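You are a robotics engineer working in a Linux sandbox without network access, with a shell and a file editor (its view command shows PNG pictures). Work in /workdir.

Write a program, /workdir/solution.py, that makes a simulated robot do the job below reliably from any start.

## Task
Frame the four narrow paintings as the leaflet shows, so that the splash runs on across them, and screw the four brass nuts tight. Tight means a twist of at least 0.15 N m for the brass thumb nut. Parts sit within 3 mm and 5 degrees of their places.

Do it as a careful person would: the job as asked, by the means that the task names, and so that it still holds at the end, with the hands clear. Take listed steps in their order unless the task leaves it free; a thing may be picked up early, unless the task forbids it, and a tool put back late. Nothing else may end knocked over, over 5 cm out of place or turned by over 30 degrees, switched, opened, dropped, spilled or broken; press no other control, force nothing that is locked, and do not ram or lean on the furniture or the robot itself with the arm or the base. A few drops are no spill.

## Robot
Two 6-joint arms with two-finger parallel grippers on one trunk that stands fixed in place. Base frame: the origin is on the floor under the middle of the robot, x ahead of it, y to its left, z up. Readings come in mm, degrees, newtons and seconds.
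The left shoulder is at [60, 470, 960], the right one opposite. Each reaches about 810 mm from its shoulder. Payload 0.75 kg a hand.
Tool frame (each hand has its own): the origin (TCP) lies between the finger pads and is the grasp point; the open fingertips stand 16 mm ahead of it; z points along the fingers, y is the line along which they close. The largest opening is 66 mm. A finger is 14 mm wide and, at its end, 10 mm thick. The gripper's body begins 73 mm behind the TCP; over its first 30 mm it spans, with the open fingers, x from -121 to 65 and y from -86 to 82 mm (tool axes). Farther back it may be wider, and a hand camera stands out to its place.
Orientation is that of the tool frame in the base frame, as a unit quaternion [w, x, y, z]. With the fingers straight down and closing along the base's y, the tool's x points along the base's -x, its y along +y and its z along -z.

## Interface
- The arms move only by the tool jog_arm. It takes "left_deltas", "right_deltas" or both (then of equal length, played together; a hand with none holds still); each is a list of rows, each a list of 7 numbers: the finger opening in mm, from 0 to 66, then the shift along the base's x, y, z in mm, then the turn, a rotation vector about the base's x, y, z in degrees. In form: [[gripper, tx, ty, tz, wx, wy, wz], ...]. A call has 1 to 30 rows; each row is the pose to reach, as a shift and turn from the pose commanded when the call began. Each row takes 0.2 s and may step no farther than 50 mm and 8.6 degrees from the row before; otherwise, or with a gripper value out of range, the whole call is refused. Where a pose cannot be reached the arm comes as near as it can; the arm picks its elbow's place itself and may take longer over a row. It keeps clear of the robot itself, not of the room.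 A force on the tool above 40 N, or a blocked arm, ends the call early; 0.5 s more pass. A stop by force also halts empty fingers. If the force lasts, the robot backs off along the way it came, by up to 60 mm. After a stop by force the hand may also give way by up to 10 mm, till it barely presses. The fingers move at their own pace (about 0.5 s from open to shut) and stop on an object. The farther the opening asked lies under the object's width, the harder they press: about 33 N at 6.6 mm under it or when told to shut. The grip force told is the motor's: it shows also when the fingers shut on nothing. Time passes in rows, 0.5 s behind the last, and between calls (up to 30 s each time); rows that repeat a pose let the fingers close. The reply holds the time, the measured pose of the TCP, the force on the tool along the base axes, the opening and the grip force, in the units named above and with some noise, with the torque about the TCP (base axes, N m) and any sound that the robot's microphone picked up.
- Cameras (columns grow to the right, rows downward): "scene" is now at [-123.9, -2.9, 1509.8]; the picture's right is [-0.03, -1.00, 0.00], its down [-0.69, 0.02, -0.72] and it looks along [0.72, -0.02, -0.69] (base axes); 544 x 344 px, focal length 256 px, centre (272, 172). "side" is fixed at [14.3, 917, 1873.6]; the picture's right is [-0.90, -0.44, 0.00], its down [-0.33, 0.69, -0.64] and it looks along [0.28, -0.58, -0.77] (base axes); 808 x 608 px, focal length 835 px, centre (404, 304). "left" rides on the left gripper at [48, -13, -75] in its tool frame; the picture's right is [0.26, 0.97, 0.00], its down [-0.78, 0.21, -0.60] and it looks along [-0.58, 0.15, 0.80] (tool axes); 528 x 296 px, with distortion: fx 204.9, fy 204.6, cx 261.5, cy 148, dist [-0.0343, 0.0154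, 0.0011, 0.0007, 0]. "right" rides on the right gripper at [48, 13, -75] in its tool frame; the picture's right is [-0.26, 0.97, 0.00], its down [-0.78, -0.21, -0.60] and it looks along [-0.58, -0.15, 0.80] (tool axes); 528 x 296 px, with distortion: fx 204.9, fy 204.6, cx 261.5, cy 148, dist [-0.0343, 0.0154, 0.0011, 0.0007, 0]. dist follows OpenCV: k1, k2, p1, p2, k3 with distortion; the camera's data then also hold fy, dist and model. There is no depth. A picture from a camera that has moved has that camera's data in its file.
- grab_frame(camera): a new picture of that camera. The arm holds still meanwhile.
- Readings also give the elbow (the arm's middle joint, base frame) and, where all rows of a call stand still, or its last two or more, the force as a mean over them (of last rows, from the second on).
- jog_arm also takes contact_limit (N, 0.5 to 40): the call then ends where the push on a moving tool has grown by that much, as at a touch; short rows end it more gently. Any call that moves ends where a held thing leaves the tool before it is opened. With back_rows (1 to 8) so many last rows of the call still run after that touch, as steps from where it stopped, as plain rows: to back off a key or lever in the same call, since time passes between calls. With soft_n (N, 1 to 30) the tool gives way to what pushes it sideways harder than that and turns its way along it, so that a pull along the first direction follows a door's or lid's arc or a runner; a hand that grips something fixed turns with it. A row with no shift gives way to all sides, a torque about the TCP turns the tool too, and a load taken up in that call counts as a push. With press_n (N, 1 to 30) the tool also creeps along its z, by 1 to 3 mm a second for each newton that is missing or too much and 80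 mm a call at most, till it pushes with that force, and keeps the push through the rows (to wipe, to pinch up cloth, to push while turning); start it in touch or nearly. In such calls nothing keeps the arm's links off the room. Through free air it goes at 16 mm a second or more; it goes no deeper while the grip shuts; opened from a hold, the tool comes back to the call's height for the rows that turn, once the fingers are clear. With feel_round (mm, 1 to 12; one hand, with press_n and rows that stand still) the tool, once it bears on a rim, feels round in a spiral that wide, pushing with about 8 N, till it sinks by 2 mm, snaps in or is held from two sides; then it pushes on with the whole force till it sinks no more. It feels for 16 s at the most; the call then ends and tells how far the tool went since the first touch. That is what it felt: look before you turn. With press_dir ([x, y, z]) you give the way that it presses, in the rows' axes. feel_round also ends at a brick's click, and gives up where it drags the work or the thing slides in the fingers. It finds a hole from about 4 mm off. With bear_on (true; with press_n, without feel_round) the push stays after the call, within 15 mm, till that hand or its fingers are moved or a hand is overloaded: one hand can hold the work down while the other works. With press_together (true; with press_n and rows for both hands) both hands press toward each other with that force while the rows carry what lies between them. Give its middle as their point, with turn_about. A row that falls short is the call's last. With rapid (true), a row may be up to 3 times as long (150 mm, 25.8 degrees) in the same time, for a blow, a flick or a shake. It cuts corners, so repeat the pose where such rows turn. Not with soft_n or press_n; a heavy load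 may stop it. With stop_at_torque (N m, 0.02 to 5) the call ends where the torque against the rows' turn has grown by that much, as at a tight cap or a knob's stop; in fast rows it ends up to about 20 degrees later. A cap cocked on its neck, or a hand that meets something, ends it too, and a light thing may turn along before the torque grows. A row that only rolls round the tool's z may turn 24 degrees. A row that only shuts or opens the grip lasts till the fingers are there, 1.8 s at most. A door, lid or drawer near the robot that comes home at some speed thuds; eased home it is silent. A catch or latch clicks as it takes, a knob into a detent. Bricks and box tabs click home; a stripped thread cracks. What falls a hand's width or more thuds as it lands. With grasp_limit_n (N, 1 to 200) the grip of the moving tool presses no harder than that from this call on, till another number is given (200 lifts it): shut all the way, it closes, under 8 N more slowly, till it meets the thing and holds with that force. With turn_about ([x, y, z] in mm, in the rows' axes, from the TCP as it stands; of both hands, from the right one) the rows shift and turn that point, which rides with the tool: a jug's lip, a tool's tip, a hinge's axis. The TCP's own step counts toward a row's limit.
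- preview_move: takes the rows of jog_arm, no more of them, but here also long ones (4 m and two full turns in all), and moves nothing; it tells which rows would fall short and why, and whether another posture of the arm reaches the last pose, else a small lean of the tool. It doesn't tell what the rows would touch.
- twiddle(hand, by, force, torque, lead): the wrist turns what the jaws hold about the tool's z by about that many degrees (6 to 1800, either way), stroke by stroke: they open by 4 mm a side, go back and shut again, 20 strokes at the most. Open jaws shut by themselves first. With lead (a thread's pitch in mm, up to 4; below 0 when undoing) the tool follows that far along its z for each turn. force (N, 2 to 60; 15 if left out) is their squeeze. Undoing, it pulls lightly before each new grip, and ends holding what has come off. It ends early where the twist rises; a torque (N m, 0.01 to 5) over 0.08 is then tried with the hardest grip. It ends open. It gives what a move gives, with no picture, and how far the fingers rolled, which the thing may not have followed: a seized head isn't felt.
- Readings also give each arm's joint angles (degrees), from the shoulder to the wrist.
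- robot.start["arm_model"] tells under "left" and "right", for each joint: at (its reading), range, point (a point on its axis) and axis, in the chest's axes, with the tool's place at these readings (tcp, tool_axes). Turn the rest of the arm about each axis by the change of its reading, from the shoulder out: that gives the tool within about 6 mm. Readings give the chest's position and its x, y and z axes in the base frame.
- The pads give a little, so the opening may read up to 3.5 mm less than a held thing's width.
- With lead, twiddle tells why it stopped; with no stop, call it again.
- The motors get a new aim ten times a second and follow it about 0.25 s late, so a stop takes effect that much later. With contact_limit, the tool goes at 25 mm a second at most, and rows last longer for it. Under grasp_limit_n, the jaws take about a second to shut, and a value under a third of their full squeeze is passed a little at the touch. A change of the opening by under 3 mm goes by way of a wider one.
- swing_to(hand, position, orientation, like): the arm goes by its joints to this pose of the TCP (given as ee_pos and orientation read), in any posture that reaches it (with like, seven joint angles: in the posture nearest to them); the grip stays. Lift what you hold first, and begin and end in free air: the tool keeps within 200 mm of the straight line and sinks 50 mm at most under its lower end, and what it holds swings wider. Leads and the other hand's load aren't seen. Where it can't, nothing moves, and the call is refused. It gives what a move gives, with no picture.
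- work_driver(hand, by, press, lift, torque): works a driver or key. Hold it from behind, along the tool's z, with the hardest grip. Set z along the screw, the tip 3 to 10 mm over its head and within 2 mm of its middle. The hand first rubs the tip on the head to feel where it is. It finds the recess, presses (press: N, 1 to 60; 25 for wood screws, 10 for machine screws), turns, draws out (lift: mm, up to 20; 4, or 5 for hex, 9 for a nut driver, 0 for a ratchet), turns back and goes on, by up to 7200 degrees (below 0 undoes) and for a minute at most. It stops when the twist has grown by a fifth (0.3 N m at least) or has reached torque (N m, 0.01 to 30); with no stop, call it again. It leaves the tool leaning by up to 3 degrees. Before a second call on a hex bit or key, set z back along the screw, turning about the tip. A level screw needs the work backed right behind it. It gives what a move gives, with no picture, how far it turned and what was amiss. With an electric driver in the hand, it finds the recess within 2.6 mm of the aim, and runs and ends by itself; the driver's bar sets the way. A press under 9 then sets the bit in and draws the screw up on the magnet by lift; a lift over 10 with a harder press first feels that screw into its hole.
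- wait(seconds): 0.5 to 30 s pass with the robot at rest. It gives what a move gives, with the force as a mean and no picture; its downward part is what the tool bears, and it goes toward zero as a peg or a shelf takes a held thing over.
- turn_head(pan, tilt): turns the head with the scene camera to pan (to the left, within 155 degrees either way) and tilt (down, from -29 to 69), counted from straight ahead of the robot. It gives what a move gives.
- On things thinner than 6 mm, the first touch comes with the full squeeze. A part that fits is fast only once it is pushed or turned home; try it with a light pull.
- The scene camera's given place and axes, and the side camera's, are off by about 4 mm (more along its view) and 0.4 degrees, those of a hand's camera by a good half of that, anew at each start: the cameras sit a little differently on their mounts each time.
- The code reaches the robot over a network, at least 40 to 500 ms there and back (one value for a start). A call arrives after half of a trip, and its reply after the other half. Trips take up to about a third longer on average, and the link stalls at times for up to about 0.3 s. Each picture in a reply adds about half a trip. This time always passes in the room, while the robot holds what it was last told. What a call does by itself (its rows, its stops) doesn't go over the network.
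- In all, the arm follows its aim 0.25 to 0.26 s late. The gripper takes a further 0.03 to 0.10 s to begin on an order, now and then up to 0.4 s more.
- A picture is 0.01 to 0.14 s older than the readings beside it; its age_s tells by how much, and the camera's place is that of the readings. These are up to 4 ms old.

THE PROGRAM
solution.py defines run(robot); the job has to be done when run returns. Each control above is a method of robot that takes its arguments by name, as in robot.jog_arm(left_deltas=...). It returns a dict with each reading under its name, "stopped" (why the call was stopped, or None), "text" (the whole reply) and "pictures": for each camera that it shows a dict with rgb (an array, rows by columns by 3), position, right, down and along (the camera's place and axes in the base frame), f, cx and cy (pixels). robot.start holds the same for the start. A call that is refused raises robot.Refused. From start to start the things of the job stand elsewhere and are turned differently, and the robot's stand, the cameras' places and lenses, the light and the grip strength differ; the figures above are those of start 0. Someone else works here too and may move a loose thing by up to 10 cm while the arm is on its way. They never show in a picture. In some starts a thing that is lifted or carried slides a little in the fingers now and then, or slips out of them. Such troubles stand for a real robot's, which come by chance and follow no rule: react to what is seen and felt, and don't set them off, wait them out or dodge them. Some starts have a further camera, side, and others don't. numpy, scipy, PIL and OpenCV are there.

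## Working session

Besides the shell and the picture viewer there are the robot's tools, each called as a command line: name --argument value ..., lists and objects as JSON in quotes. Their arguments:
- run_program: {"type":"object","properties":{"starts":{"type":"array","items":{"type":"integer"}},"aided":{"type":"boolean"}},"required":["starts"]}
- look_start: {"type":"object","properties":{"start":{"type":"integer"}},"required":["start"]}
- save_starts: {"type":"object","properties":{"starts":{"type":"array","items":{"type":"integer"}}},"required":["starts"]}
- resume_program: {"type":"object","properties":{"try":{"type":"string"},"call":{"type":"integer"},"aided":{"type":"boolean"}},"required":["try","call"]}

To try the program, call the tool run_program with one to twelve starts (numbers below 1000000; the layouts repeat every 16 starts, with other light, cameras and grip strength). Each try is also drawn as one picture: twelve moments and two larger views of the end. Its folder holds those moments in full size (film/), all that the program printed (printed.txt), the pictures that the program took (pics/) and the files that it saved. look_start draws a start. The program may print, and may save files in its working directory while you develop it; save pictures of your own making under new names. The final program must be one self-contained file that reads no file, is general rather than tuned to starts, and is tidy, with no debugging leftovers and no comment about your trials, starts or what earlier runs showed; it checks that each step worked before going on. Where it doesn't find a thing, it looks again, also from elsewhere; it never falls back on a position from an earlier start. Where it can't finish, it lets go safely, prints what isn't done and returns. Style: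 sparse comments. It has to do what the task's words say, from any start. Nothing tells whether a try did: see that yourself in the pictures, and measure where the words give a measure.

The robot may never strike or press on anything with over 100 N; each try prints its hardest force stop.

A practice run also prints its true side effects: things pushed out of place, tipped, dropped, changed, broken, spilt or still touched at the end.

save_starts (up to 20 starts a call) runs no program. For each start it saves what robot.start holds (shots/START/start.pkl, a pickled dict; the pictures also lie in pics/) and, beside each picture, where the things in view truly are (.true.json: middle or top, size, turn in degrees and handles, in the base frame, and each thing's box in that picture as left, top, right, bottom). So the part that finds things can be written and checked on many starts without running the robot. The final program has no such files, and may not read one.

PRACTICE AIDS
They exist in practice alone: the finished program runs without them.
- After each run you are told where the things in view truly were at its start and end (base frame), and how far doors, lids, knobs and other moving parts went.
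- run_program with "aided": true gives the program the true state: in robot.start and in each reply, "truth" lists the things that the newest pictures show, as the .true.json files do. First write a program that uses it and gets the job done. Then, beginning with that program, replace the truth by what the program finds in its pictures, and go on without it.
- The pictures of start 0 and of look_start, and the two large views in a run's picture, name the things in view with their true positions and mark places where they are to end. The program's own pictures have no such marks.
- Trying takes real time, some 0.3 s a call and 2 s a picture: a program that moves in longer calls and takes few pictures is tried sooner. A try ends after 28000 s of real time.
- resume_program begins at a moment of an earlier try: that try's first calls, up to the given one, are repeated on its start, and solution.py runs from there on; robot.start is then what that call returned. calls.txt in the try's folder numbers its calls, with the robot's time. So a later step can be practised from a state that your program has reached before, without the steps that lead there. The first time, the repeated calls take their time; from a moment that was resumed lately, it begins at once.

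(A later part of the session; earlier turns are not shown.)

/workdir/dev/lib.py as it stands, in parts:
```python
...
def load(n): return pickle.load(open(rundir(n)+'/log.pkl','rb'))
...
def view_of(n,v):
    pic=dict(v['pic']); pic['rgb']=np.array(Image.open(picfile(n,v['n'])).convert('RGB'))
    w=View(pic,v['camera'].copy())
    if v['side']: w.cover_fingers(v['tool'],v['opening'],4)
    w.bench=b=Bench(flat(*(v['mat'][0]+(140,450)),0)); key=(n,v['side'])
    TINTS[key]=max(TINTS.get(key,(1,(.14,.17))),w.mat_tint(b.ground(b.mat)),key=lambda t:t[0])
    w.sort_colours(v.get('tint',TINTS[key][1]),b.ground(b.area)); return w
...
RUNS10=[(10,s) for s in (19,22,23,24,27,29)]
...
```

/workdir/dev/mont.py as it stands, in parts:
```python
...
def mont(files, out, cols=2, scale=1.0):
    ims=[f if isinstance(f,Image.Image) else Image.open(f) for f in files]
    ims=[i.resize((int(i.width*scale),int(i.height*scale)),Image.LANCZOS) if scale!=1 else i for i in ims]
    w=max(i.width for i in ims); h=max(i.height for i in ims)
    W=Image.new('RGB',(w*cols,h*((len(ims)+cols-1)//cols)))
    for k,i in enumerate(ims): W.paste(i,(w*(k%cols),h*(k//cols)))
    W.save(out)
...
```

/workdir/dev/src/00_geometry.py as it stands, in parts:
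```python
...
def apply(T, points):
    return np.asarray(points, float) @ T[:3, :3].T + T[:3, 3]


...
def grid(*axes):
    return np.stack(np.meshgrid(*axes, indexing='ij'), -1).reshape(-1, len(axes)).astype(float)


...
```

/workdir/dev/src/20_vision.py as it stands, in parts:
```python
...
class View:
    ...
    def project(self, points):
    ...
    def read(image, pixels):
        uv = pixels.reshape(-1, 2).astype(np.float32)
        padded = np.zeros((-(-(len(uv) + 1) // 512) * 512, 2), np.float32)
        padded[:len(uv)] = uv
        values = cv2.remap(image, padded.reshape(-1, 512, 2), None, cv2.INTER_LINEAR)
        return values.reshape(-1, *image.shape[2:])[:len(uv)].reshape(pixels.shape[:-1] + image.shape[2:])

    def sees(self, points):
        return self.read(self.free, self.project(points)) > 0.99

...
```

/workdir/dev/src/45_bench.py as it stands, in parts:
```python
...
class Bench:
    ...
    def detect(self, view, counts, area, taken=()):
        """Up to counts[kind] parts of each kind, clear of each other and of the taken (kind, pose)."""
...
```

View /workdir/pics/m.png

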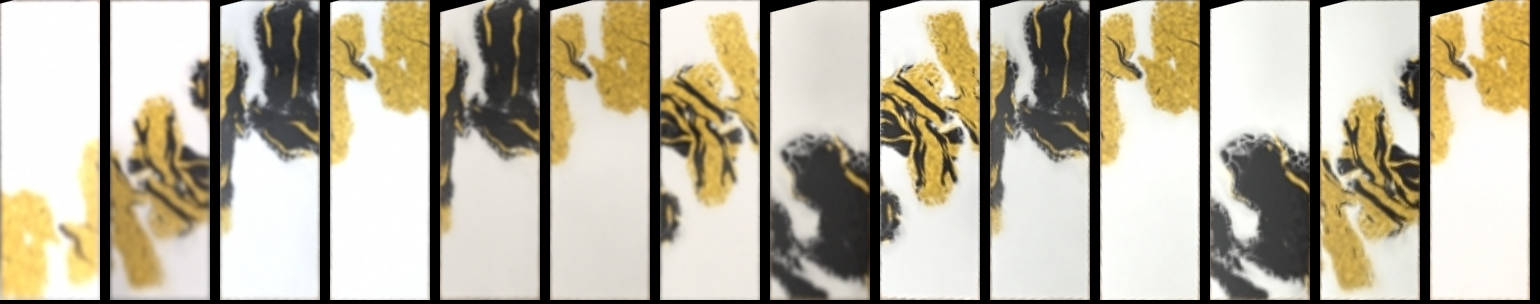

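```bash
cd /workdir; rm -f pics/m.png; cat > /tmp/a.py <<'E'
exec(open('dev/lib.py').read())
A=pickle.load(open('dev/art.pkl','rb'))
o=[A[11][1],A[9][1][::-1,::-1],A[8][1],A[10][1]]
im=Image.fromarray(np.hstack([np.pad(a,((0,0),(0,30),(0,0))) for a in o]).astype(np.uint8))
best=None
for n in RUNS10:
    for v in load(n)['views']:
        if v['side'] and v['tag']:
            w=view_of(n,v); t,y=np.meshgrid(np.linspace(.42,.0,300),np.linspace(-85,-212,300),indexing='ij')
            P=apply(w.bench.origin,np.c_[249+147*t.ravel(),y.ravel(),741+264*t.ravel()])
            if w.sees(P[::50]).mean()>.8:
                uv=w.project(P); s=cv2.contourArea(uv[[0,299,-1,-300]].astype(np.float32))*w.sees(P[::50]).mean()**4
                if best is None or s>best[0]: best=(s,w.read(w.rgb,uv).reshape(300,300,3))
mont([im,Image.fromarray(best[1].astype(np.uint8))],'pics/m.png',2,1.3)
E
python /tmp/a.py
```

```text
(no output)
```

View /workdir/pics/m.png

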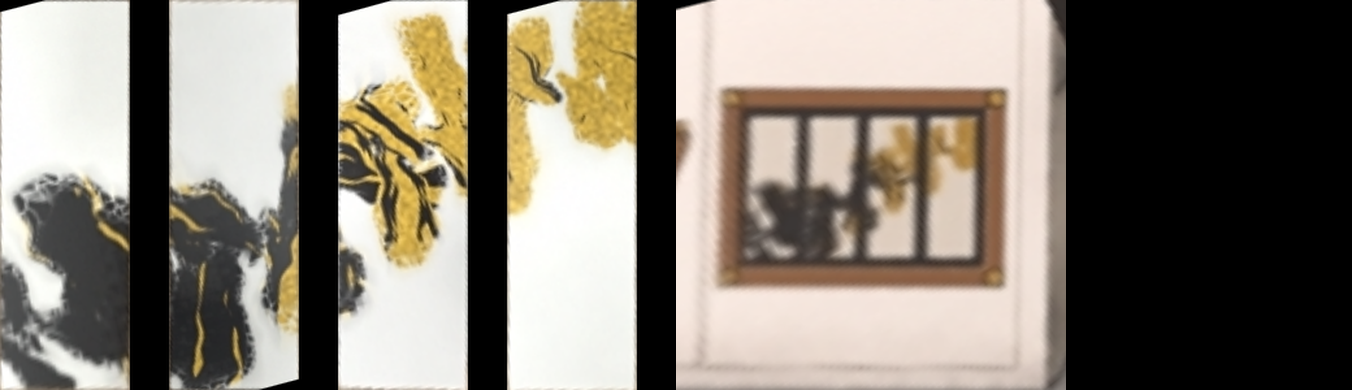

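```bash
cd /workdir; rm -f pics/m.png; cat > /tmp/a.py <<'E'
exec(open('dev/lib.py').read())
A=pickle.load(open('dev/art.pkl','rb'))
o=[A[11][1],A[9][1][::-1,::-1],A[8][1],A[10][1]]
PAL={'.':(1,1,1),':':(.62,.62,.63),'#':(.25,.25,.27),'o':(.95,.87,.66),'O':(.9,.74,.33),'x':(.6,.52,.3)}
rows=['']*12
for a in o:
    a=a.copy(); a[:14,:60]=np.where(a[:14,:60].sum(2,keepdims=True)<9,a[20,20],a[:14,:60]); a[-14:,40:]=np.where(a[-14:,40:].sum(2,keepdims=True)<9,a[-20,-20],a[-14:,40:])
    w=np.median(a[a[...,2]>np.percentile(a[...,2],70)],0); c=cv2.resize(a/w,(4,12),interpolation=cv2.INTER_AREA)
    for i in range(12): rows[i]+=' '+''.join(min(PAL,key=lambda k:np.linalg.norm(PAL[k]-x)) for x in c[i])
print('\n'.join(rows))
art='\n'.join('   '+r for r in rows)
open('dev/src/25_splash.py','w').write('''# The leaflet's picture from above, one block for each painting: white, black (#), gold (O), mixed.
SPLASH = """
%s
"""
PAINTS = {'.': (1, 1, 1), ':': (0.62, 0.62, 0.63), '#': (0.25, 0.25, 0.27),
          'o': (0.95, 0.87, 0.66), 'O': (0.9, 0.74, 0.33), 'x': (0.6, 0.52, 0.3)}
PANELS = np.array([[PAINTS[c] for c in row] for row in SPLASH.split()]).reshape(12, 4, 4, 3).swapaxes(0, 1)


def panel_misfit(view, T):
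    """How unlike each panel the painting at T looks: as it lies, and turned round."""
    points = apply(T, grid(np.linspace(72, -72, 36), np.linspace(22, -22, 12), [16]))
    rgb, seen = view.read(view.smooth, view.project(points)), view.sees(points)
    white = np.median(rgb[rgb[:, 2] >= np.percentile(rgb[:, 2], 75)], 0)
    cells = (rgb / white).reshape(12, 3, 4, 3, 3).mean((1, 3))
    seen = seen.reshape(12, 3, 4, 3).all((1, 3))
    return np.transpose([(np.square(PANELS[:, ::way, ::way] - cells).sum(3) * seen).sum((1, 2)) for way in (1, -1)])


'''%art)
E
python /tmp/a.py; cat > /tmp/b.py <<'E'
exec(open('dev/lib.py').read())
for n in RUNS10:
    D=load(n); v=[v for v in D['views'] if not v['side']][1]; w=view_of(n,v); o=''
    for k,T in w.bench.detect(w,{'painting':4},w.bench.area,[('board',v['board'])]):
        m=panel_misfit(w,T); s=np.sort(m.ravel()); o+=' %d/%d %.1f %.1f |'%(*np.unravel_index(m.argmin(),m.shape),s[0],s[1])
    print(n,o)
E
python /tmp/b.py
```

```text
 .... .... ..o. ooOO
 .... .... ..Oo OoOx
 .... .... .ooO x:OO
 .... ...o xxoO ooOO
 .... ...: xxxO o.oo
 .::. oo.: #xx: o...
 :##x ##:: .xx. o...
 .### ##xx ooO. ....
 :o## ##:x x... ....
 #:## ##:: :... ....
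 x:## ##:. .... ....
 :xo: ##:. .... ....
(10, 19)  0/0 1.2 10.7 | 1/1 1.0 11.0 | 3/0 1.0 10.9 | 2/1 1.1 8.8 |
(10, 22)  3/0 0.6 11.1 | 0/0 1.0 10.1 | 1/1 0.9 10.8 | 2/0 1.3 8.8 |
(10, 23)  3/0 0.6 11.0 | 0/0 1.0 10.1 | 1/1 0.9 11.0 | 2/1 0.8 10.2 |
(10, 24)  3/0 0.5 11.4 | 1/1 1.2 12.0 | 2/0 1.1 11.5 | 0/0 0.9 10.5 |
(10, 27)  3/0 0.6 10.9 | 2/1 1.2 9.4 | 0/0 0.8 10.4 | 1/1 1.0 10.3 |
(10, 29)  3/0 0.5 11.2 | 0/0 1.3 10.3 | 2/1 0.9 10.7 | 1/0 1.3 9.0 |
```

```bash
cd /workdir && ls dev dev/src && wc -l dev/src/*.py && cat dev/src/00_geometry.py dev/src/10_shapes.py
```

```text
dev:
art.pkl
base.py
build.sh
cam.py
colors.py
fiterr.py
fitfinger.py
fitfric.py
hooks.py
jbase.py
kin.py
lib.py
mont.py
p_data.py
pnp0.py
pnp3.pkl
showg.py
showj.py
showw.py
src
t_local.py
t_survey.py
track0.py
wbase.py

dev/src:
00_geometry.py
10_shapes.py
20_vision.py
25_splash.py
30_arm.py
40_calibrate.py
45_bench.py
60_job.py
   97 dev/src/00_geometry.py
  122 dev/src/10_shapes.py
  225 dev/src/20_vision.py
   30 dev/src/25_splash.py
  165 dev/src/30_arm.py
   75 dev/src/40_calibrate.py
   70 dev/src/45_bench.py
   60 dev/src/60_job.py
  844 total
"""Frames four paintings: blocks, paintings, long rails, short rails, thumb nuts.

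Lengths are in mm and angles in degrees. A pose is a 4 x 4 matrix. A part's frame has its origin
in the middle of its underside and x along its length.
"""
import functools
import itertools
from dataclasses import dataclass

import cv2
import numpy as np
from scipy.optimize import least_squares
from scipy.spatial import ConvexHull
from scipy.spatial.transform import Rotation


class Trouble(Exception):
    """A step that did not work."""


# ---------------------------------------------------------------- geometry

def pose(shift=(0, 0, 0), turn=(0, 0, 0)):
    T = np.eye(4)
    T[:3, :3] = cv2.Rodrigues(np.radians(np.asarray(turn, float)))[0]
    T[:3, 3] = shift
    return T


def flat(x, y, z, yaw=0):
    return pose((x, y, z), (0, 0, yaw))


def inv(T):
    out = np.eye(4)
    out[:3, :3] = T[:3, :3].T
    out[:3, 3] = -T[:3, 3] @ T[:3, :3]
    return out


def apply(T, points):
    return np.asarray(points, float) @ T[:3, :3].T + T[:3, 3]


def moved(T, shift):
    return pose(shift) @ T


def raised(T, height):
    return moved(T, (0, 0, height))


def turned(T, turn):
    """T turned about its own origin, by a rotation vector in the outer axes."""
    out = pose(turn=turn) @ T
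    out[:3, 3] = T[:3, 3]
    return out


def rotvec(R):
    return Rotation.from_matrix(R[:3, :3]).as_rotvec(degrees=True)


def gap(A, B):
    """Shift and turn from A to B, in A's axes."""
    D = inv(A) @ B
    return np.r_[D[:3, 3], rotvec(D)]


def yaw_of(T):
    return np.degrees(np.arctan2(T[1, 0], T[0, 0]))


def tilt_of(T):
    return np.degrees(np.arccos(min(abs(T[2, 2]), 1)))


def levelled(T):
    return flat(*T[:3, 3], yaw_of(T))


def unit(v):
    return v / (np.linalg.norm(v, axis=-1, keepdims=True) + 1e-12)


def ramp(value, zero, one):
    return np.clip((value - zero) / (one - zero), 0, 1)


def grid(*axes):
    return np.stack(np.meshgrid(*axes, indexing='ij'), -1).reshape(-1, len(axes)).astype(float)


def span(half, step):
    return np.linspace(-half, half, 2 * int(np.ceil(half / step)) + 1)


# ---------------------------------------------------------------- the parts

def cuboid(length, width, low, high, x=0, chamfer=0):
    levels = [(0, low), (0, high - chamfer), (chamfer, high)] if chamfer else [(0, low), (0, high)]
    return np.array([(x + a * (length / 2 - c), b * (width / 2 - c), z)
                     for c, z in levels for a in (-1, 1) for b in (-1, 1)], float)


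def lathe(profile, x=0, y=0, sides=16):
    angles = np.arange(sides) * 2 * np.pi / sides
    return np.array([(x + r * np.cos(a), y + r * np.sin(a), z) for r, z in profile for a in angles])


def edge_samples(corners, step=4):
    """Rows of point, tangent, the two faces' normals and the length that the point stands for."""
    hull = ConvexHull(corners)
    normals, rows = hull.equations[:, :3], []
    for i, triangle in enumerate(hull.simplices):
        for k, j in enumerate(hull.neighbors[i]):
            if j > i and normals[i] @ normals[j] < 0.9999:
                a, b = corners[np.delete(triangle, k)]
                length = np.linalg.norm(b - a)
                count = int(np.ceil(length / step))
                rows += [np.r_[a + (n + 0.5) / count * (b - a), (b - a) / length,
                               normals[i], normals[j], length / count] for n in range(count)]
    return np.array(rows)


class Shape:
    """Convex pieces, each with the colour that its outline is sought in (or None)."""

    def __init__(self, *pieces):
        self.colours = [colour for _, colour in pieces]
        self.boxes = np.array([(corners.min(0), corners.max(0)) for corners, _ in pieces])
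        self.length, self.width, self.height = self.boxes[:, 1].max(0) - self.boxes[:, 0].min(0)
        self.edges = []
        for k, (corners, colour) in enumerate(pieces):
            rows = edge_samples(corners)
            if colour == 'canvas':
                rows = rows[rows[:, 2] > self.height - 0.1]
            others = np.delete(self.boxes, k, 0)
            self.edges.append(rows[distance_to(others, rows[:, :3]) > 0.1])

    def outline(self, eye):
        """For each piece the edge samples that bound it as seen from the eye."""
        for k, (rows, colour) in enumerate(zip(self.edges, self.colours)):
            ray = eye - rows[:, :3]
            facing = [(ray * rows[:, n:n + 3]).sum(1) > 0 for n in (6, 9)]
            if colour == 'canvas':
                yield k, rows
            elif colour:
                yield k, rows[facing[0] != facing[1]]

    def hides(self, points, eye, but=None):
        """Which of the points have a piece between them and the eye."""
        boxes = self.boxes if but is None else np.delete(self.boxes, but, 0)
        ray = unit(eye - points)[:, None, None] + 1e-9
        t = (boxes + [[-0.7], [0.7]] - points[:, None, None]) / ray
        enter, leave = t.min(2).max(2), t.max(2).min(2)
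        return ((enter < leave) & (leave > 2.5)).any(1)


def distance_to(boxes, points):
    if not len(boxes):
        return np.full(len(points), np.inf)
    out = np.maximum(boxes[:, 0] - points[:, None], points[:, None] - boxes[:, 1])
    return (np.linalg.norm(np.maximum(out, 0), axis=2) + np.minimum(out.max(2), 0)).min(1)


def rail(length, lap_low):
    laps = [(cuboid(20, 20, lap_low, lap_low + 12, x), 'rail') for x in (10 - length / 2, length / 2 - 10)]
    return Shape((cuboid(length - 40, 20, 0, 24), 'rail'), *laps)


PLATE = 6
ROWS = (97.5, 32.5, -32.5, -97.5)
STUDS = [(x, y) for x in (97, -97) for y in (144.5, -144.5)]
BOARD = Shape((cuboid(214, 309, 0, PLATE), 'dark'),
              *[(lathe([(4, PLATE), (4, 15.5), (2.5, 17)], x, y, 12), 'pale') for x in (-40, 40) for y in ROWS],
              *[(lathe([(3, PLATE), (3, 39)], x, y, 4), None) for x, y in STUDS])
SHAPES = {
    'board': BOARD,
    'block': Shape((cuboid(129, 29, 0, 15, chamfer=1.5), 'pine')),
    'painting': Shape((cuboid(150, 50, 0, 16), 'canvas')),
    'long rail': rail(309, 0),
    'short rail': rail(214, 12),
    'nut': Shape((lathe([(10.5, 0), (10.5, 14), (8.5, 16)], sides=24), 'brass')),
}

COUNTS = {'painting': 4, 'long rail': 2, 'short rail': 2, 'block': 4, 'nut': 4}
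MAT_TOP, TABLE_TOP = 746, 740


@dataclass(eq=False)
class Part:
    kind: str
    pose: np.ndarray
    state: str = 'loose'
    panel: int = None

    @property
    def shape(self):
        return SHAPES[self.kind]


def plan_distance(kind, T, points):
    """How far the points are outside a part's ground plan."""
    half = np.array([SHAPES[kind].length, SHAPES[kind].width]) / 2
    return distance_to(np.array([[-half, half]]), apply(inv(T), points)[:, :2])


@functools.cache
def plan_points(kind):
    points = grid(span(SHAPES[kind].length / 2, 6), span(SHAPES[kind].width / 2, 6), [0])
    return points[np.linalg.norm(points, axis=1) < 12] if kind == 'nut' else points


def apart(kind, T, other, U):
    """The room between two parts in plan; below zero where they overlap."""
    return plan_distance(other, U, apply(T, plan_points(kind))).min()
```

```bash
cd /workdir && cat dev/src/20_vision.py
```

```text
# ---------------------------------------------------------------- seeing

FINGER = [
    np.array([(8.6, 0, 15.7), (-1.4, 0, 15.7), (8.6, 1, 15.7), (-1.4, 1, 15.7), (21.5, 21, -45),
              (21.5, 25.7, -45), (-22.4, 6, -45), (-22.4, 25.7, -45)]),
    np.array([(x, y, z) for x, z in ((22.2, -40), (27, -45.7), (27, -53), (22.2, -59)) for y in (21, 26.5)]
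             + [(x, y, z) for x, z in ((-22.4, -45), (-27, -70)) for y in (6, 26)] + [(20, 25, -66)]),
]
FINGERTIP = Shape((np.array([(3.6 + s * x, y, z) for x, thick, z in ((5, 1, 15.7), (13.2, 15, -20))
                             for y in (0.2, thick) for s in (-1, 1)]), 'dark'),
                  (cuboid(30, 40, -30, -20, x=3.6), None))


class View:
    """A picture, the pose of its camera and what is hidden in it."""

    def __init__(self, picture, camera=None):
        self.rgb = picture['rgb'].astype(np.float32)
        self.focal = np.array([picture['f'], picture.get('fy', picture['f'])])
        self.centre = np.array([picture['cx'], picture['cy']])
        self.lens = picture.get('dist', np.zeros(5))
        if camera is None:
            camera = pose(picture['position'])
            axes = np.transpose([picture['right'], picture['down'], picture['along']])
            camera[:3, :3] = Rotation.from_matrix(axes).as_matrix()
        self.camera = camera
        self.free = np.zeros(self.rgb.shape[:2], np.float32)
        self.free[2:-2, 2:-2] = 1
        self.smooth = cv2.GaussianBlur(self.rgb, (0, 0), 0.6)
        log = np.log(self.smooth + 4)
        self.tone = np.dstack([log[..., 0] - log[..., 1], log[..., 1] - log[..., 2], log[..., 1]])
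        self.colours = {}

    @property
    def eye(self):
        return self.camera[:3, 3]

    def project(self, points):
        P = (points - self.eye) @ self.camera[:3, :3]
        depth = np.maximum(P[..., 2], 1e-3)
        x, y = np.clip(P[..., 0] / depth, -9, 9), np.clip(P[..., 1] / depth, -9, 9)
        k1, k2, p1, p2, k3 = self.lens
        r2 = np.minimum(x * x + y * y, 4)
        gain = 1 + r2 * (k1 + r2 * (k2 + r2 * k3))
        return np.stack([x * gain + 2 * p1 * x * y + p2 * (r2 + 2 * x * x),
                         y * gain + 2 * p2 * x * y + p1 * (r2 + 2 * y * y)], -1) * self.focal + self.centre

    @staticmethod
    def read(image, pixels):
        uv = pixels.reshape(-1, 2).astype(np.float32)
        padded = np.zeros((-(-(len(uv) + 1) // 512) * 512, 2), np.float32)
        padded[:len(uv)] = uv
        values = cv2.remap(image, padded.reshape(-1, 512, 2), None, cv2.INTER_LINEAR)
        return values.reshape(-1, *image.shape[2:])[:len(uv)].reshape(pixels.shape[:-1] + image.shape[2:])

    def sees(self, points):
        return self.read(self.free, self.project(points)) > 0.99

    def cover(self, solids, margin):
        mask = np.zeros(self.free.shape, np.uint8)
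        for corners in solids:
            cv2.fillConvexPoly(mask, cv2.convexHull(np.round(self.project(corners)).astype(np.int32)), 1)
        self.free[cv2.dilate(mask, cv2.getStructuringElement(cv2.MORPH_ELLIPSE, (2 * margin + 1,) * 2)) > 0] = 0

    def cover_fingers(self, tool, opening, margin):
        self.cover([apply(tool, (piece + (0, opening / 2, 0)) * (1, side, 1))
                    for piece in FINGER for side in (-1, 1)], margin)

    def mat_tint(self, ground):
        """The commonest tint at the ground points that are not dark, and how many have it."""
        tones = self.read(self.tone, self.project(ground[self.sees(ground)]))
        if len(tones) < 50:
            return 0, None
        tints = tones[tones[:, 2] > np.percentile(tones[:, 2], 85) - 0.7, :2]
        alike = np.linalg.norm(tints[::len(tints) // 200 + 1, None] - tints, axis=2) < 0.035
        most = alike[alike.sum(1).argmax()]
        return most.sum(), np.median(tints[most], 0)

    def sort_colours(self, tint, ground):
        """Rates each pixel for each material, against the mat's tint and brightness."""
        tones = self.read(self.tone, self.project(ground[self.sees(ground)])) - (*tint, 0)
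        levels = np.r_[tones[np.linalg.norm(tones[:, :2], axis=1) < 0.05, 2],
                       tones[np.linalg.norm(tones[:, :2] + 0.155, axis=1) < 0.05, 2] - 0.2]
        level = np.median(levels[levels > 4.4]) if (levels > 4.4).sum() > 30 else 5
        red, yellow, light = np.moveaxis(self.tone - (*tint, level), 2, 0).astype(np.float32)
        golden = yellow - red
        grey = ramp(red + yellow, -0.1, -0.2) * ramp(golden, 0.09, 0.05)
        dark = ramp(light, -0.35, -0.85) * ramp(red + yellow, 0.15, -0.05)
        gold = ramp(golden, 0.17, 0.3) * ramp(red, -0.2, -0.12)
        self.colours = {
            'dark': dark,
            'pale': 1 - dark,
            'gold': gold,
            'brass': np.maximum(gold, cv2.morphologyEx(gold, cv2.MORPH_CLOSE, np.ones((27, 27))) * ramp(light, 0.25, 0.4)),
            'pine': ramp(golden, 0.04, 0.085) * ramp(golden, 0.3, 0.22) * ramp(red, 0.11, 0.085) * (1 - dark),
            'rail': ramp(red, 0.045, 0.095) * ramp(golden, 0.24, 0.15),
            'canvas': np.minimum(grey * (0.35 + 0.65 * ramp(light, 0.28, 0.48)) + ramp(golden, 0.06, 0.2)
                                 * ramp(red - 0.3 * golden, 0.02, -0.02) + ramp(light, -0.2, -0.6) * grey, 1),
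        }

    def find_edges(self, pixels, normals, colour, radius):
        """Along each normal: where the colour ends, and how sure that is."""
        steps = np.arange(-radius - 2, radius + 2.1, 0.5)
        line = pixels[:, None] + steps[:, None] * normals[:, None]
        rgb, share = self.read(self.smooth, line), self.read(self.colours[colour], line)
        slope = np.linalg.norm(rgb[:, 5:-3] - rgb[:, 3:-5], axis=2)
        slope *= self.read(self.free, line[:, 4:-4])
        fall = np.clip(share[:, :-8] - share[:, 8:], 0, 1)
        peak = (slope[:, 1:-1] >= slope[:, :-2]) & (slope[:, 1:-1] > slope[:, 2:])
        merit = peak * (np.minimum(slope, 30) ** 0.5 * (0.1 + fall) / (1 + (steps[4:-4] / radius) ** 2))[:, 1:-1]
        row, best = np.arange(len(line)), merit.argmax(1) + 1
        a, b, c = (slope[row, best + k] for k in (-1, 0, 1))
        offset = steps[best + 4] + 0.25 * np.clip((c - a) / (2 * b - a - c + 1e-6), -1, 1)
        return offset, peak[row, best - 1] * ramp(b, 2, 10) * ramp(fall[row, best], -0.15, 0.35)


@dataclass
class Fit:
    pose: np.ndarray
    information: np.ndarray
    match: float
    seen: float


def fit(view, members, guess, sigma, radii=(4, 2, 2), others=()):
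    """Fits a rigid group of (shape, pose in the group) to the edges in the picture.

    sigma is the doubt about the guess in its own axes; others are (shape, pose) that may hide it.
    """
    T, prior = guess, np.diag(1 / np.square(sigma))
    nudges = [pose(d[:3], d[3:]) for d in 0.01 * np.eye(6)]
    for radius in radii:
        points, normals, goals, weights, lengths = trace(view, members, T, radius, others)
        if len(points) < 4:
            return Fit(guess, np.zeros((6, 6)), 0, 0)
        across = lambda X: (view.project(apply(X, points)) * normals).sum(1)
        for scale in (radius, radius / 2, radius / 3, radius / 3):
            now = across(T)
            slopes = np.transpose([across(T @ nudge) - now for nudge in nudges]) / 0.01
            weighted = slopes.T * weights * lengths / 5 / (1 + ((goals - now) / scale) ** 2) ** 2
            information = weighted @ slopes / 0.7 ** 2
            step = np.linalg.solve(information + prior, weighted @ (goals - now) / 0.7 ** 2 - prior @ gap(guess, T))
            T = T @ pose(step[:3], step[3:])
    hit = ramp(weights, 0.05, 0.3) * ramp(abs(goals - across(T)), 1.5, 0.7)
    return Fit(T, information, np.average(hit, weights=lengths), lengths.sum())


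def trace(view, members, T, radius, others):
    """The group's visible outline points, and where the picture has an edge near each."""
    placed = [(shape, T @ place) for shape, place in members]
    eyes = [apply(inv(X), view.eye) for _, X in placed + list(others)]
    rows = [np.zeros((0, 8))]
    for n, (shape, X) in enumerate(placed):
        pieces = list(shape.outline(eyes[n]))
        edges = np.vstack([e[~shape.hides(e[:, :3], eyes[n], but=k)] for k, e in pieces])
        colours = np.concatenate([np.repeat(shape.colours[k], (~shape.hides(e[:, :3], eyes[n], but=k)).sum())
                                  for k, e in pieces])
        points = apply(X, edges[:, :3])
        keep = view.sees(points)
        for m, (other, Y) in enumerate(placed + list(others)):
            if m != n:
                keep[keep] = ~other.hides(apply(inv(Y), points[keep]), eyes[m])
        for colour in set(colours[keep]):
            e, P = edges[keep & (colours == colour)], points[keep & (colours == colour)]
            pixels = view.project(P)
            along = (view.project(P + 0.1 * e[:, 3:6] @ X[:3, :3].T) - pixels) / 0.1
            outward = e[:, 6:9] + e[:, 9:12]
            if colour == 'canvas':
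                outward[:, 2] = 0
            normals = unit(along[:, ::-1] * (1, -1))
            normals *= np.sign(((view.project(P + 0.1 * outward @ X[:3, :3].T) - pixels) * normals).sum(1))[:, None]
            offsets, weights = view.find_edges(pixels, normals, colour, radius)
            lengths = np.minimum(np.linalg.norm(along, axis=1) * e[:, 12], 6)
            rows.append(np.c_[apply(inv(T), P), normals, (pixels * normals).sum(1) + offsets, weights, lengths])
    rows = np.vstack(rows)
    return rows[:, :3], rows[:, 3:5], rows[:, 5], rows[:, 6], rows[:, 7]


@functools.cache
def rim(kind, inset):
    """Points round a part's ground plan, with their outward normals and the part's span in z."""
    shape = SHAPES[kind]
    if kind == 'nut':
        normals = lathe([(1, 0)], sides=12)[:, :2]
        points = normals * shape.width / 2
    else:
        half = np.array([shape.length, shape.width]) / 2
        sides = [(x, s * half[1], 0, s) for x in np.linspace(6 - half[0], half[0] - 6, 11) for s in (-1, 1)]
        across = np.linspace(6 - half[1], half[1] - 6, 9 if kind == 'board' else 3)
        table = np.array(sides + [(s * half[0], y, s, 0) for y in across for s in (-1, 1)])
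        points, normals = table[:, :2], table[:, 2:]
    boxes = shape.boxes[:1] if kind == 'board' else shape.boxes
    under = [boxes[np.argmin([distance_to(b[None, :, :2], p[None])[0] for b in boxes])] for p in points]
    return points - inset * normals, normals, np.array(under)[:, :, 2]


def rate(view, kind, places, margin):
    """How well each place (x, y, z, yaw) has the kind's colour inside and not around it, up to 1."""
    places = np.asarray(places, np.float32)
    colour = view.colours[SHAPES[kind].colours[0]]
    cos, sin = np.cos(np.radians(places[:, 3:])), np.sin(np.radians(places[:, 3:]))
    spin = lambda v: np.stack([cos * v[:, 0] - sin * v[:, 1], sin * v[:, 0] + cos * v[:, 1]], -1)
    inner, normals, heights = rim(kind, min(margin, SHAPES[kind].width / 3))
    inner, outer = (places[:, None, :2] + spin(p) for p in (inner, rim(kind, -margin)[0]))
    near = (spin(normals) * (view.eye[:2] - outer)).sum(-1) > 0
    inside = view.project(np.dstack([inner, places[:, 2:3] + heights[:, 1]]))
    outside = view.project(np.dstack([outer, places[:, 2:3] + np.where(near, heights[:, 0], heights[:, 1])]))
    weights = np.where(abs(normals[:, 0]) > 0.99, 2.5, 1) if kind != 'nut' else np.ones(len(normals))
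    seen_in, seen_out = view.read(view.free, inside) * weights, view.read(view.free, outside) * weights
    filled = (view.read(colour, inside) * seen_in).sum(1) / (seen_in.sum(1) + 1)
    spilt = (view.read(colour, outside) * seen_out).sum(1) / (seen_out.sum(1) + 1)
    return (filled - spilt) * ramp(np.minimum(seen_in.sum(1), seen_out.sum(1)) / weights.sum(), 0.1, 0.35)


def climb(view, kind, place, steps, margin):
    """Improves a place step by step; steps are (mm, degrees)."""
    for shift, turn in steps:
        turns = span(turn, turn) if kind != 'nut' else [0]
        trials = place + grid(span(2 * shift, shift), span(2 * shift, shift), [0], turns)
        score = rate(view, kind, trials, margin)
        level = score >= score.max() - 0.01
        place = trials[level].mean(0)
    return place, score.max()
```

```bash
cd /workdir && cat dev/src/30_arm.py dev/src/40_calibrate.py
```

```text
# ---------------------------------------------------------------- the arms

DOWN = pose(turn=(0, 180, 0))
UPPER_ARM, FOREARM, HAND = np.array([59.55, 0, 300]), 300, 199.7
REACH = 598
JOINT_RANGE = np.array([(-170, 170), (-100, 67), (20, 170), (-100, 100), (15, 122), (-171, 171)])
MOUNT = {'left': pose((47.67, -12.68, -75), (-31.18, -23.98, 72.42)),
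         'right': pose((47.67, 12.68, -75), (-25.71, -33.37, 100.78))}
# Doubt about the joint zeros, the arm's stand (shift, turn) and the camera's mount (shift, turn).
DOUBT = np.array([0.7, 0.7, 0.7, 3.5, 3.5, 3.5, 10, 10, 6, 0.4, 0.4, 0.7, 3, 2, 3, 0.25, 0.25, 0.25])


def orientation(quaternion):
    w, x, y, z = quaternion
    return Rotation.from_quat([x, y, z, w]).as_rotvec(degrees=True)


class Arm:
    """One arm. `error` maps its readings to true poses; `aim` is the commanded joint angles."""

    def __init__(self, robot, side):
        self.robot, self.side = robot, side
        self.sign = 1 if side == 'left' else -1
        self.shoulder = np.array([60, 470 * self.sign, 960.0])
        self.error = np.zeros(len(DOUBT))
        self.grip = 66
        self.take(robot.start)
        self.aim = None

    def chain(self, q):
        s = self.sign
        return (pose(self.shoulder, (0, 0, -s * q[0])) @ pose(turn=(0, q[1], 0))
                @ pose(UPPER_ARM, (0, q[2] - 90, 0)) @ pose((FOREARM, 0, 0), (-s * q[3], 0, 0))
                @ pose(turn=(0, q[4], 0)) @ pose(turn=(-s * q[5], 0, 0)) @ pose((HAND, 0, 0), (0, 90, 0)))

    def unchain(self, T):
        wrist = T[:3, 3] - HAND * T[:3, 2] - self.shoulder
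        a, b = np.linalg.norm(UPPER_ARM), FOREARM
        d = min(np.linalg.norm(wrist), a + b - 0.5)
        bend = np.arctan2(UPPER_ARM[0], UPPER_ARM[2])
        rise = np.arctan2(wrist[2], np.hypot(*wrist[:2])) + np.arccos((a * a + d * d - b * b) / (2 * a * d))
        pan, lift, elbow = np.degrees([np.arctan2(wrist[1], wrist[0]), np.pi / 2 - rise - bend,
                                       np.pi - np.arccos((a * a + b * b - d * d) / (2 * a * b)) + bend])
        M = inv(pose(turn=(0, 0, pan)) @ pose(turn=(0, lift + elbow - 90, 0))) @ T @ pose(turn=(0, -90, 0))
        roll, pitch, spin = np.degrees([np.arctan2(M[1, 0], -M[2, 0]), np.arccos(np.clip(M[0, 0], -1, 1)),
                                        np.arctan2(M[0, 1], M[0, 2])])
        return np.array([-self.sign * pan, lift, elbow, -self.sign * roll, pitch, -self.sign * spin])

    def stand(self, error):
        return pose(self.shoulder + error[6:9], error[9:12]) @ pose(-self.shoulder)

    def tool_at(self, q, error):
        return self.stand(error) @ self.chain(q + error[:6])

    def camera_at(self, q, error):
        return self.tool_at(q, error) @ turned(moved(MOUNT[self.side], error[12:15]), error[15:])

    @property
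    def tool(self):
        return self.tool_at(self.q, self.error)

    def joints(self, T):
        return self.unchain(inv(self.stand(self.error)) @ T) - self.error[:6]

    def stretch(self, T):
        return np.linalg.norm(T[:3, 3] - HAND * T[:3, 2] - self.shoulder - self.error[6:9])

    def reaches(self, T, spare=0):
        if self.stretch(T) > REACH - spare:
            return False
        q = self.joints(T)
        return bool(np.all((q > JOINT_RANGE[:, 0] + spare / 2) & (q < JOINT_RANGE[:, 1] - spare / 2)))

    def within_reach(self, T):
        """T, drawn level toward the shoulder as far as need be."""
        back = np.r_[unit((self.shoulder - T[:3, 3] + HAND * T[:3, 2])[:2]), 0]
        for _ in range(200):
            if self.stretch(T) <= REACH:
                break
            T = moved(T, 2 * back)
        return T

    def take(self, reply):
        """Takes in a reply; the rounded joint angles and tool pose together give finer angles."""
        coarse = np.delete(reply[self.side + '_joint angles'], 2)
        read = pose(reply[self.side + '_ee_pos'], orientation(reply[self.side + '_orientation']))
        scale = np.array([0.1, 0.1, 0.1, 0.05, 0.05, 0.05])
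        miss = lambda q: np.r_[gap(read, self.chain(q)) / scale, (q - coarse) / 0.04]
        slopes = np.transpose([miss(coarse + d) - miss(coarse) for d in 0.01 * np.eye(6)]) / 0.01
        self.q = coarse - np.linalg.lstsq(slopes, miss(coarse), rcond=None)[0]
        self.opening = reply[self.side + '_opening']
        self.reply = reply

    def play(self, q):
        """Where gravity leaves each joint from its aim, and how far friction holds it either way."""
        radius = np.hypot(*(apply(self.chain(q), (0, 0, -HAND)) - self.shoulder)[:2]) - 280
        low = np.array([-0.18, radius / 700, -0.2, -0.25, -0.25, -0.28])
        high = np.array([0.18, 1.7 + radius / 225, 0.88, 0.25, 0.25, 0.28])
        return (low + high) / 2, (high - low) / 2

    def send(self, aims, **options):
        while aims:
            start, rows = self.chain(self.aim), []
            for q in aims[:30]:
                T = self.chain(q)
                if rows and abs(q - self.aim).max() > 110:
                    break
                rows.append([float(v) for v in (self.grip, *(T - start)[:3, 3], *rotvec(T @ inv(start)))])
            self.aim, aims = aims[len(rows) - 1], aims[len(rows):]
            self.take(self.robot.jog_arm(**{self.side + '_deltas': rows}, rapid=True, **options))
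            if self.reply['stopped'] or 'out of reach' in self.reply['text']:
                self.aim = self.q - self.play(self.q)[0]
                return False
        return True

    def path(self, start, goal, step):
        """Joint angles along the straight line between two postures, easing out."""
        A, B = self.tool_at(start, self.error), self.tool_at(goal, self.error)
        shift, lean = (B - A)[:3, 3], np.cross(A[:3, 2], B[:3, 2])
        lean = unit(lean) * np.degrees(np.arctan2(np.linalg.norm(lean), A[:3, 2] @ B[:3, 2]))
        least = max(np.linalg.norm(shift) / step, (abs(goal - start) / (6, 6, 9, 10, 10, 14)).max(), 2)
        for count in itertools.count(int(np.ceil(least))):
            route = [start]
            for t in np.arange(1, count + 1) / count:
                t *= 1.5 - 0.5 * t * t
                q = self.joints(moved(turned(A, t * lean), t * shift))
                route.append(np.r_[q[:5], start[5] + t * (goal[5] - start[5])])
            turns = [np.linalg.norm(gap(self.chain(a), self.chain(b))[3:]) for a, b in zip(route, route[1:])]
            if max(turns) < 22 or count > 60:
                return route[1:]

    def move(self, *poses, step=40):
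        """Straight through the poses, aiming off against gravity and friction."""
        postures = [self.q] + [self.joints(T) for T in poses]
        route = [q for a, b in zip(postures, postures[1:]) for q in self.path(a, b, step)]
        aims, last, way = [], self.q, np.zeros(6)
        for q in route + route[-1:]:
            going = abs(q - last) > 0.04
            way, last = np.where(going, np.sign(q - last), way), np.where(going, q, last)
            sag, friction = self.play(q)
            aims.append(q - sag + way * friction)
        return self.send(aims + [route[-1] - sag])

    def swing(self, T):
        """Goes by the joints, in free air; after it the commanded pose is known exactly."""
        q = self.joints(T)
        self.aim = q - self.play(q)[0]
        goal = self.chain(self.aim)
        x, y, z, w = Rotation.from_matrix(goal[:3, :3]).as_quat()
        self.take(self.robot.swing_to(hand=self.side, position=goal[:3, 3].tolist(),
                                      orientation=[float(v) for v in (w, x, y, z)],
                                      like=np.insert(self.aim, 2, 0).tolist()))

    def set_grip(self, opening):
        self.grip = opening
        self.send([self.aim] * 2)

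    def look(self, margin=4):
        view = View(self.robot.grab_frame(camera=self.side)['pictures'][self.side],
                    self.camera_at(self.q, self.error))
        if margin is not None:
            view.cover_fingers(self.tool, self.opening, margin)
        return view


# ---------------------------------------------------------------- calibration

# Yaw of the hand, its lean (about x, about y) and the camera's distance, for the left arm.
SIGHTINGS = [(-50, (0, 0), 330), (0, (0, 0), 230), (60, (-10, 0), 300), (115, (-15, -10), 240),
             (105, (5, -20), 200), (-60, (-25, 5), 170), (-130, (0, -15), 250), (-175, (-15, -10), 200)]


def leaning(arm, T, lean):
    """T turned so that the wrist comes toward the shoulder."""
    back = unit((arm.shoulder - T[:3, 3])[:2])
    return turned(T, lean * np.array([-back[1], back[0], 0]))


def sighting(arm, target, yaw, lean, distance):
    """A pose from which the free upper part of the hand's picture shows the target."""
    sight = MOUNT[arm.side] @ np.r_[distance * unit(np.array([0, -0.3, 1])), 1]
    T = turned(flat(*target, yaw) @ DOWN, (*lean, 0))
    for extra in range(0, 21, 5):
        trial = leaning(arm, T, extra) @ pose(-sight[:3])
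        if arm.stretch(trial) < REACH - 15:
            break
    return arm.within_reach(raised(trial, max(0, target[2] + 110 - trial[2, 3])))


def whitening(found, noise):
    covariance = np.linalg.inv(found.information + 1e-4 * np.eye(6)) + np.diag(np.square(noise))
    return np.linalg.cholesky(np.linalg.inv(covariance)).T


class Calibration:
    """Fits an arm's error to what its camera saw of the board and of its own fingers."""

    def __init__(self, arm, board):
        self.arm, self.board, self.terms = arm, board, []

    def add_fingers(self, view):
        arm, half = self.arm, self.arm.opening / 2
        tips = [(FINGERTIP, pose((0, half, 0))), (FINGERTIP, flat(7.2, -half, 0, 180))]
        found = fit(view, tips, arm.tool, [3, 2, 3, 0.3, 0.3, 0.3], (16, 10, 5, 2, 2))
        if found.match > 0.5:
            seen, q, W = inv(view.camera) @ found.pose, arm.q, whitening(found, [0.25] * 3 + [0.5] * 3)
            self.add(lambda e: W @ gap(seen, inv(arm.camera_at(q, e)) @ arm.tool_at(q, e)))
        return found.match > 0.5

    def add_board(self, view, first):
        arm = self.arm
        guess = self.rough_board(view) if first else self.board
        found = fit(view, [(BOARD, np.eye(4))], guess, [15, 15, 15, 3, 3, 3], (14, 8, 4, 2, 2))
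        good = found.match > 0.65 and found.seen > 250
        if good:
            seen, q, W = inv(view.camera) @ found.pose, arm.q, whitening(found, [0.3] * 3 + [0.08] * 3)
            self.add(lambda e: W @ gap(seen, inv(arm.camera_at(q, e)) @ self.board))
        return good

    def rough_board(self, view):
        """Tries the wrist's zeros in steps; gives the board as the present calibration would see it."""
        arm, assumed = self.arm, view.camera
        places = np.r_[self.board[:3, 3], yaw_of(self.board)] + grid(span(16, 8), span(16, 8), [0], [0])
        best = (-np.inf, None)
        for zeros in grid(*[span(7.5, 2.5)] * 3):
            view.camera = arm.camera_at(arm.q, arm.error + np.r_[0, 0, 0, zeros, np.zeros(12)])
            score = rate(view, 'board', places, 6) + rate(view, 'board', places, 15)
            if score.max() > best[0]:
                best = (score.max(), inv(view.camera) @ flat(*places[score.argmax()]))
        view.camera = assumed
        return assumed @ best[1]

    def add(self, term):
        self.terms.append(term)
        misses = lambda e: np.concatenate([e / DOUBT] + [term(e) for term in self.terms])
        result = least_squares(misses, self.arm.error, loss='soft_l1', f_scale=2, x_scale=DOUBT, max_nfev=15)
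        self.arm.error = result.x
        self.spread = np.sqrt(np.mean(result.fun[len(DOUBT):] ** 2))
```

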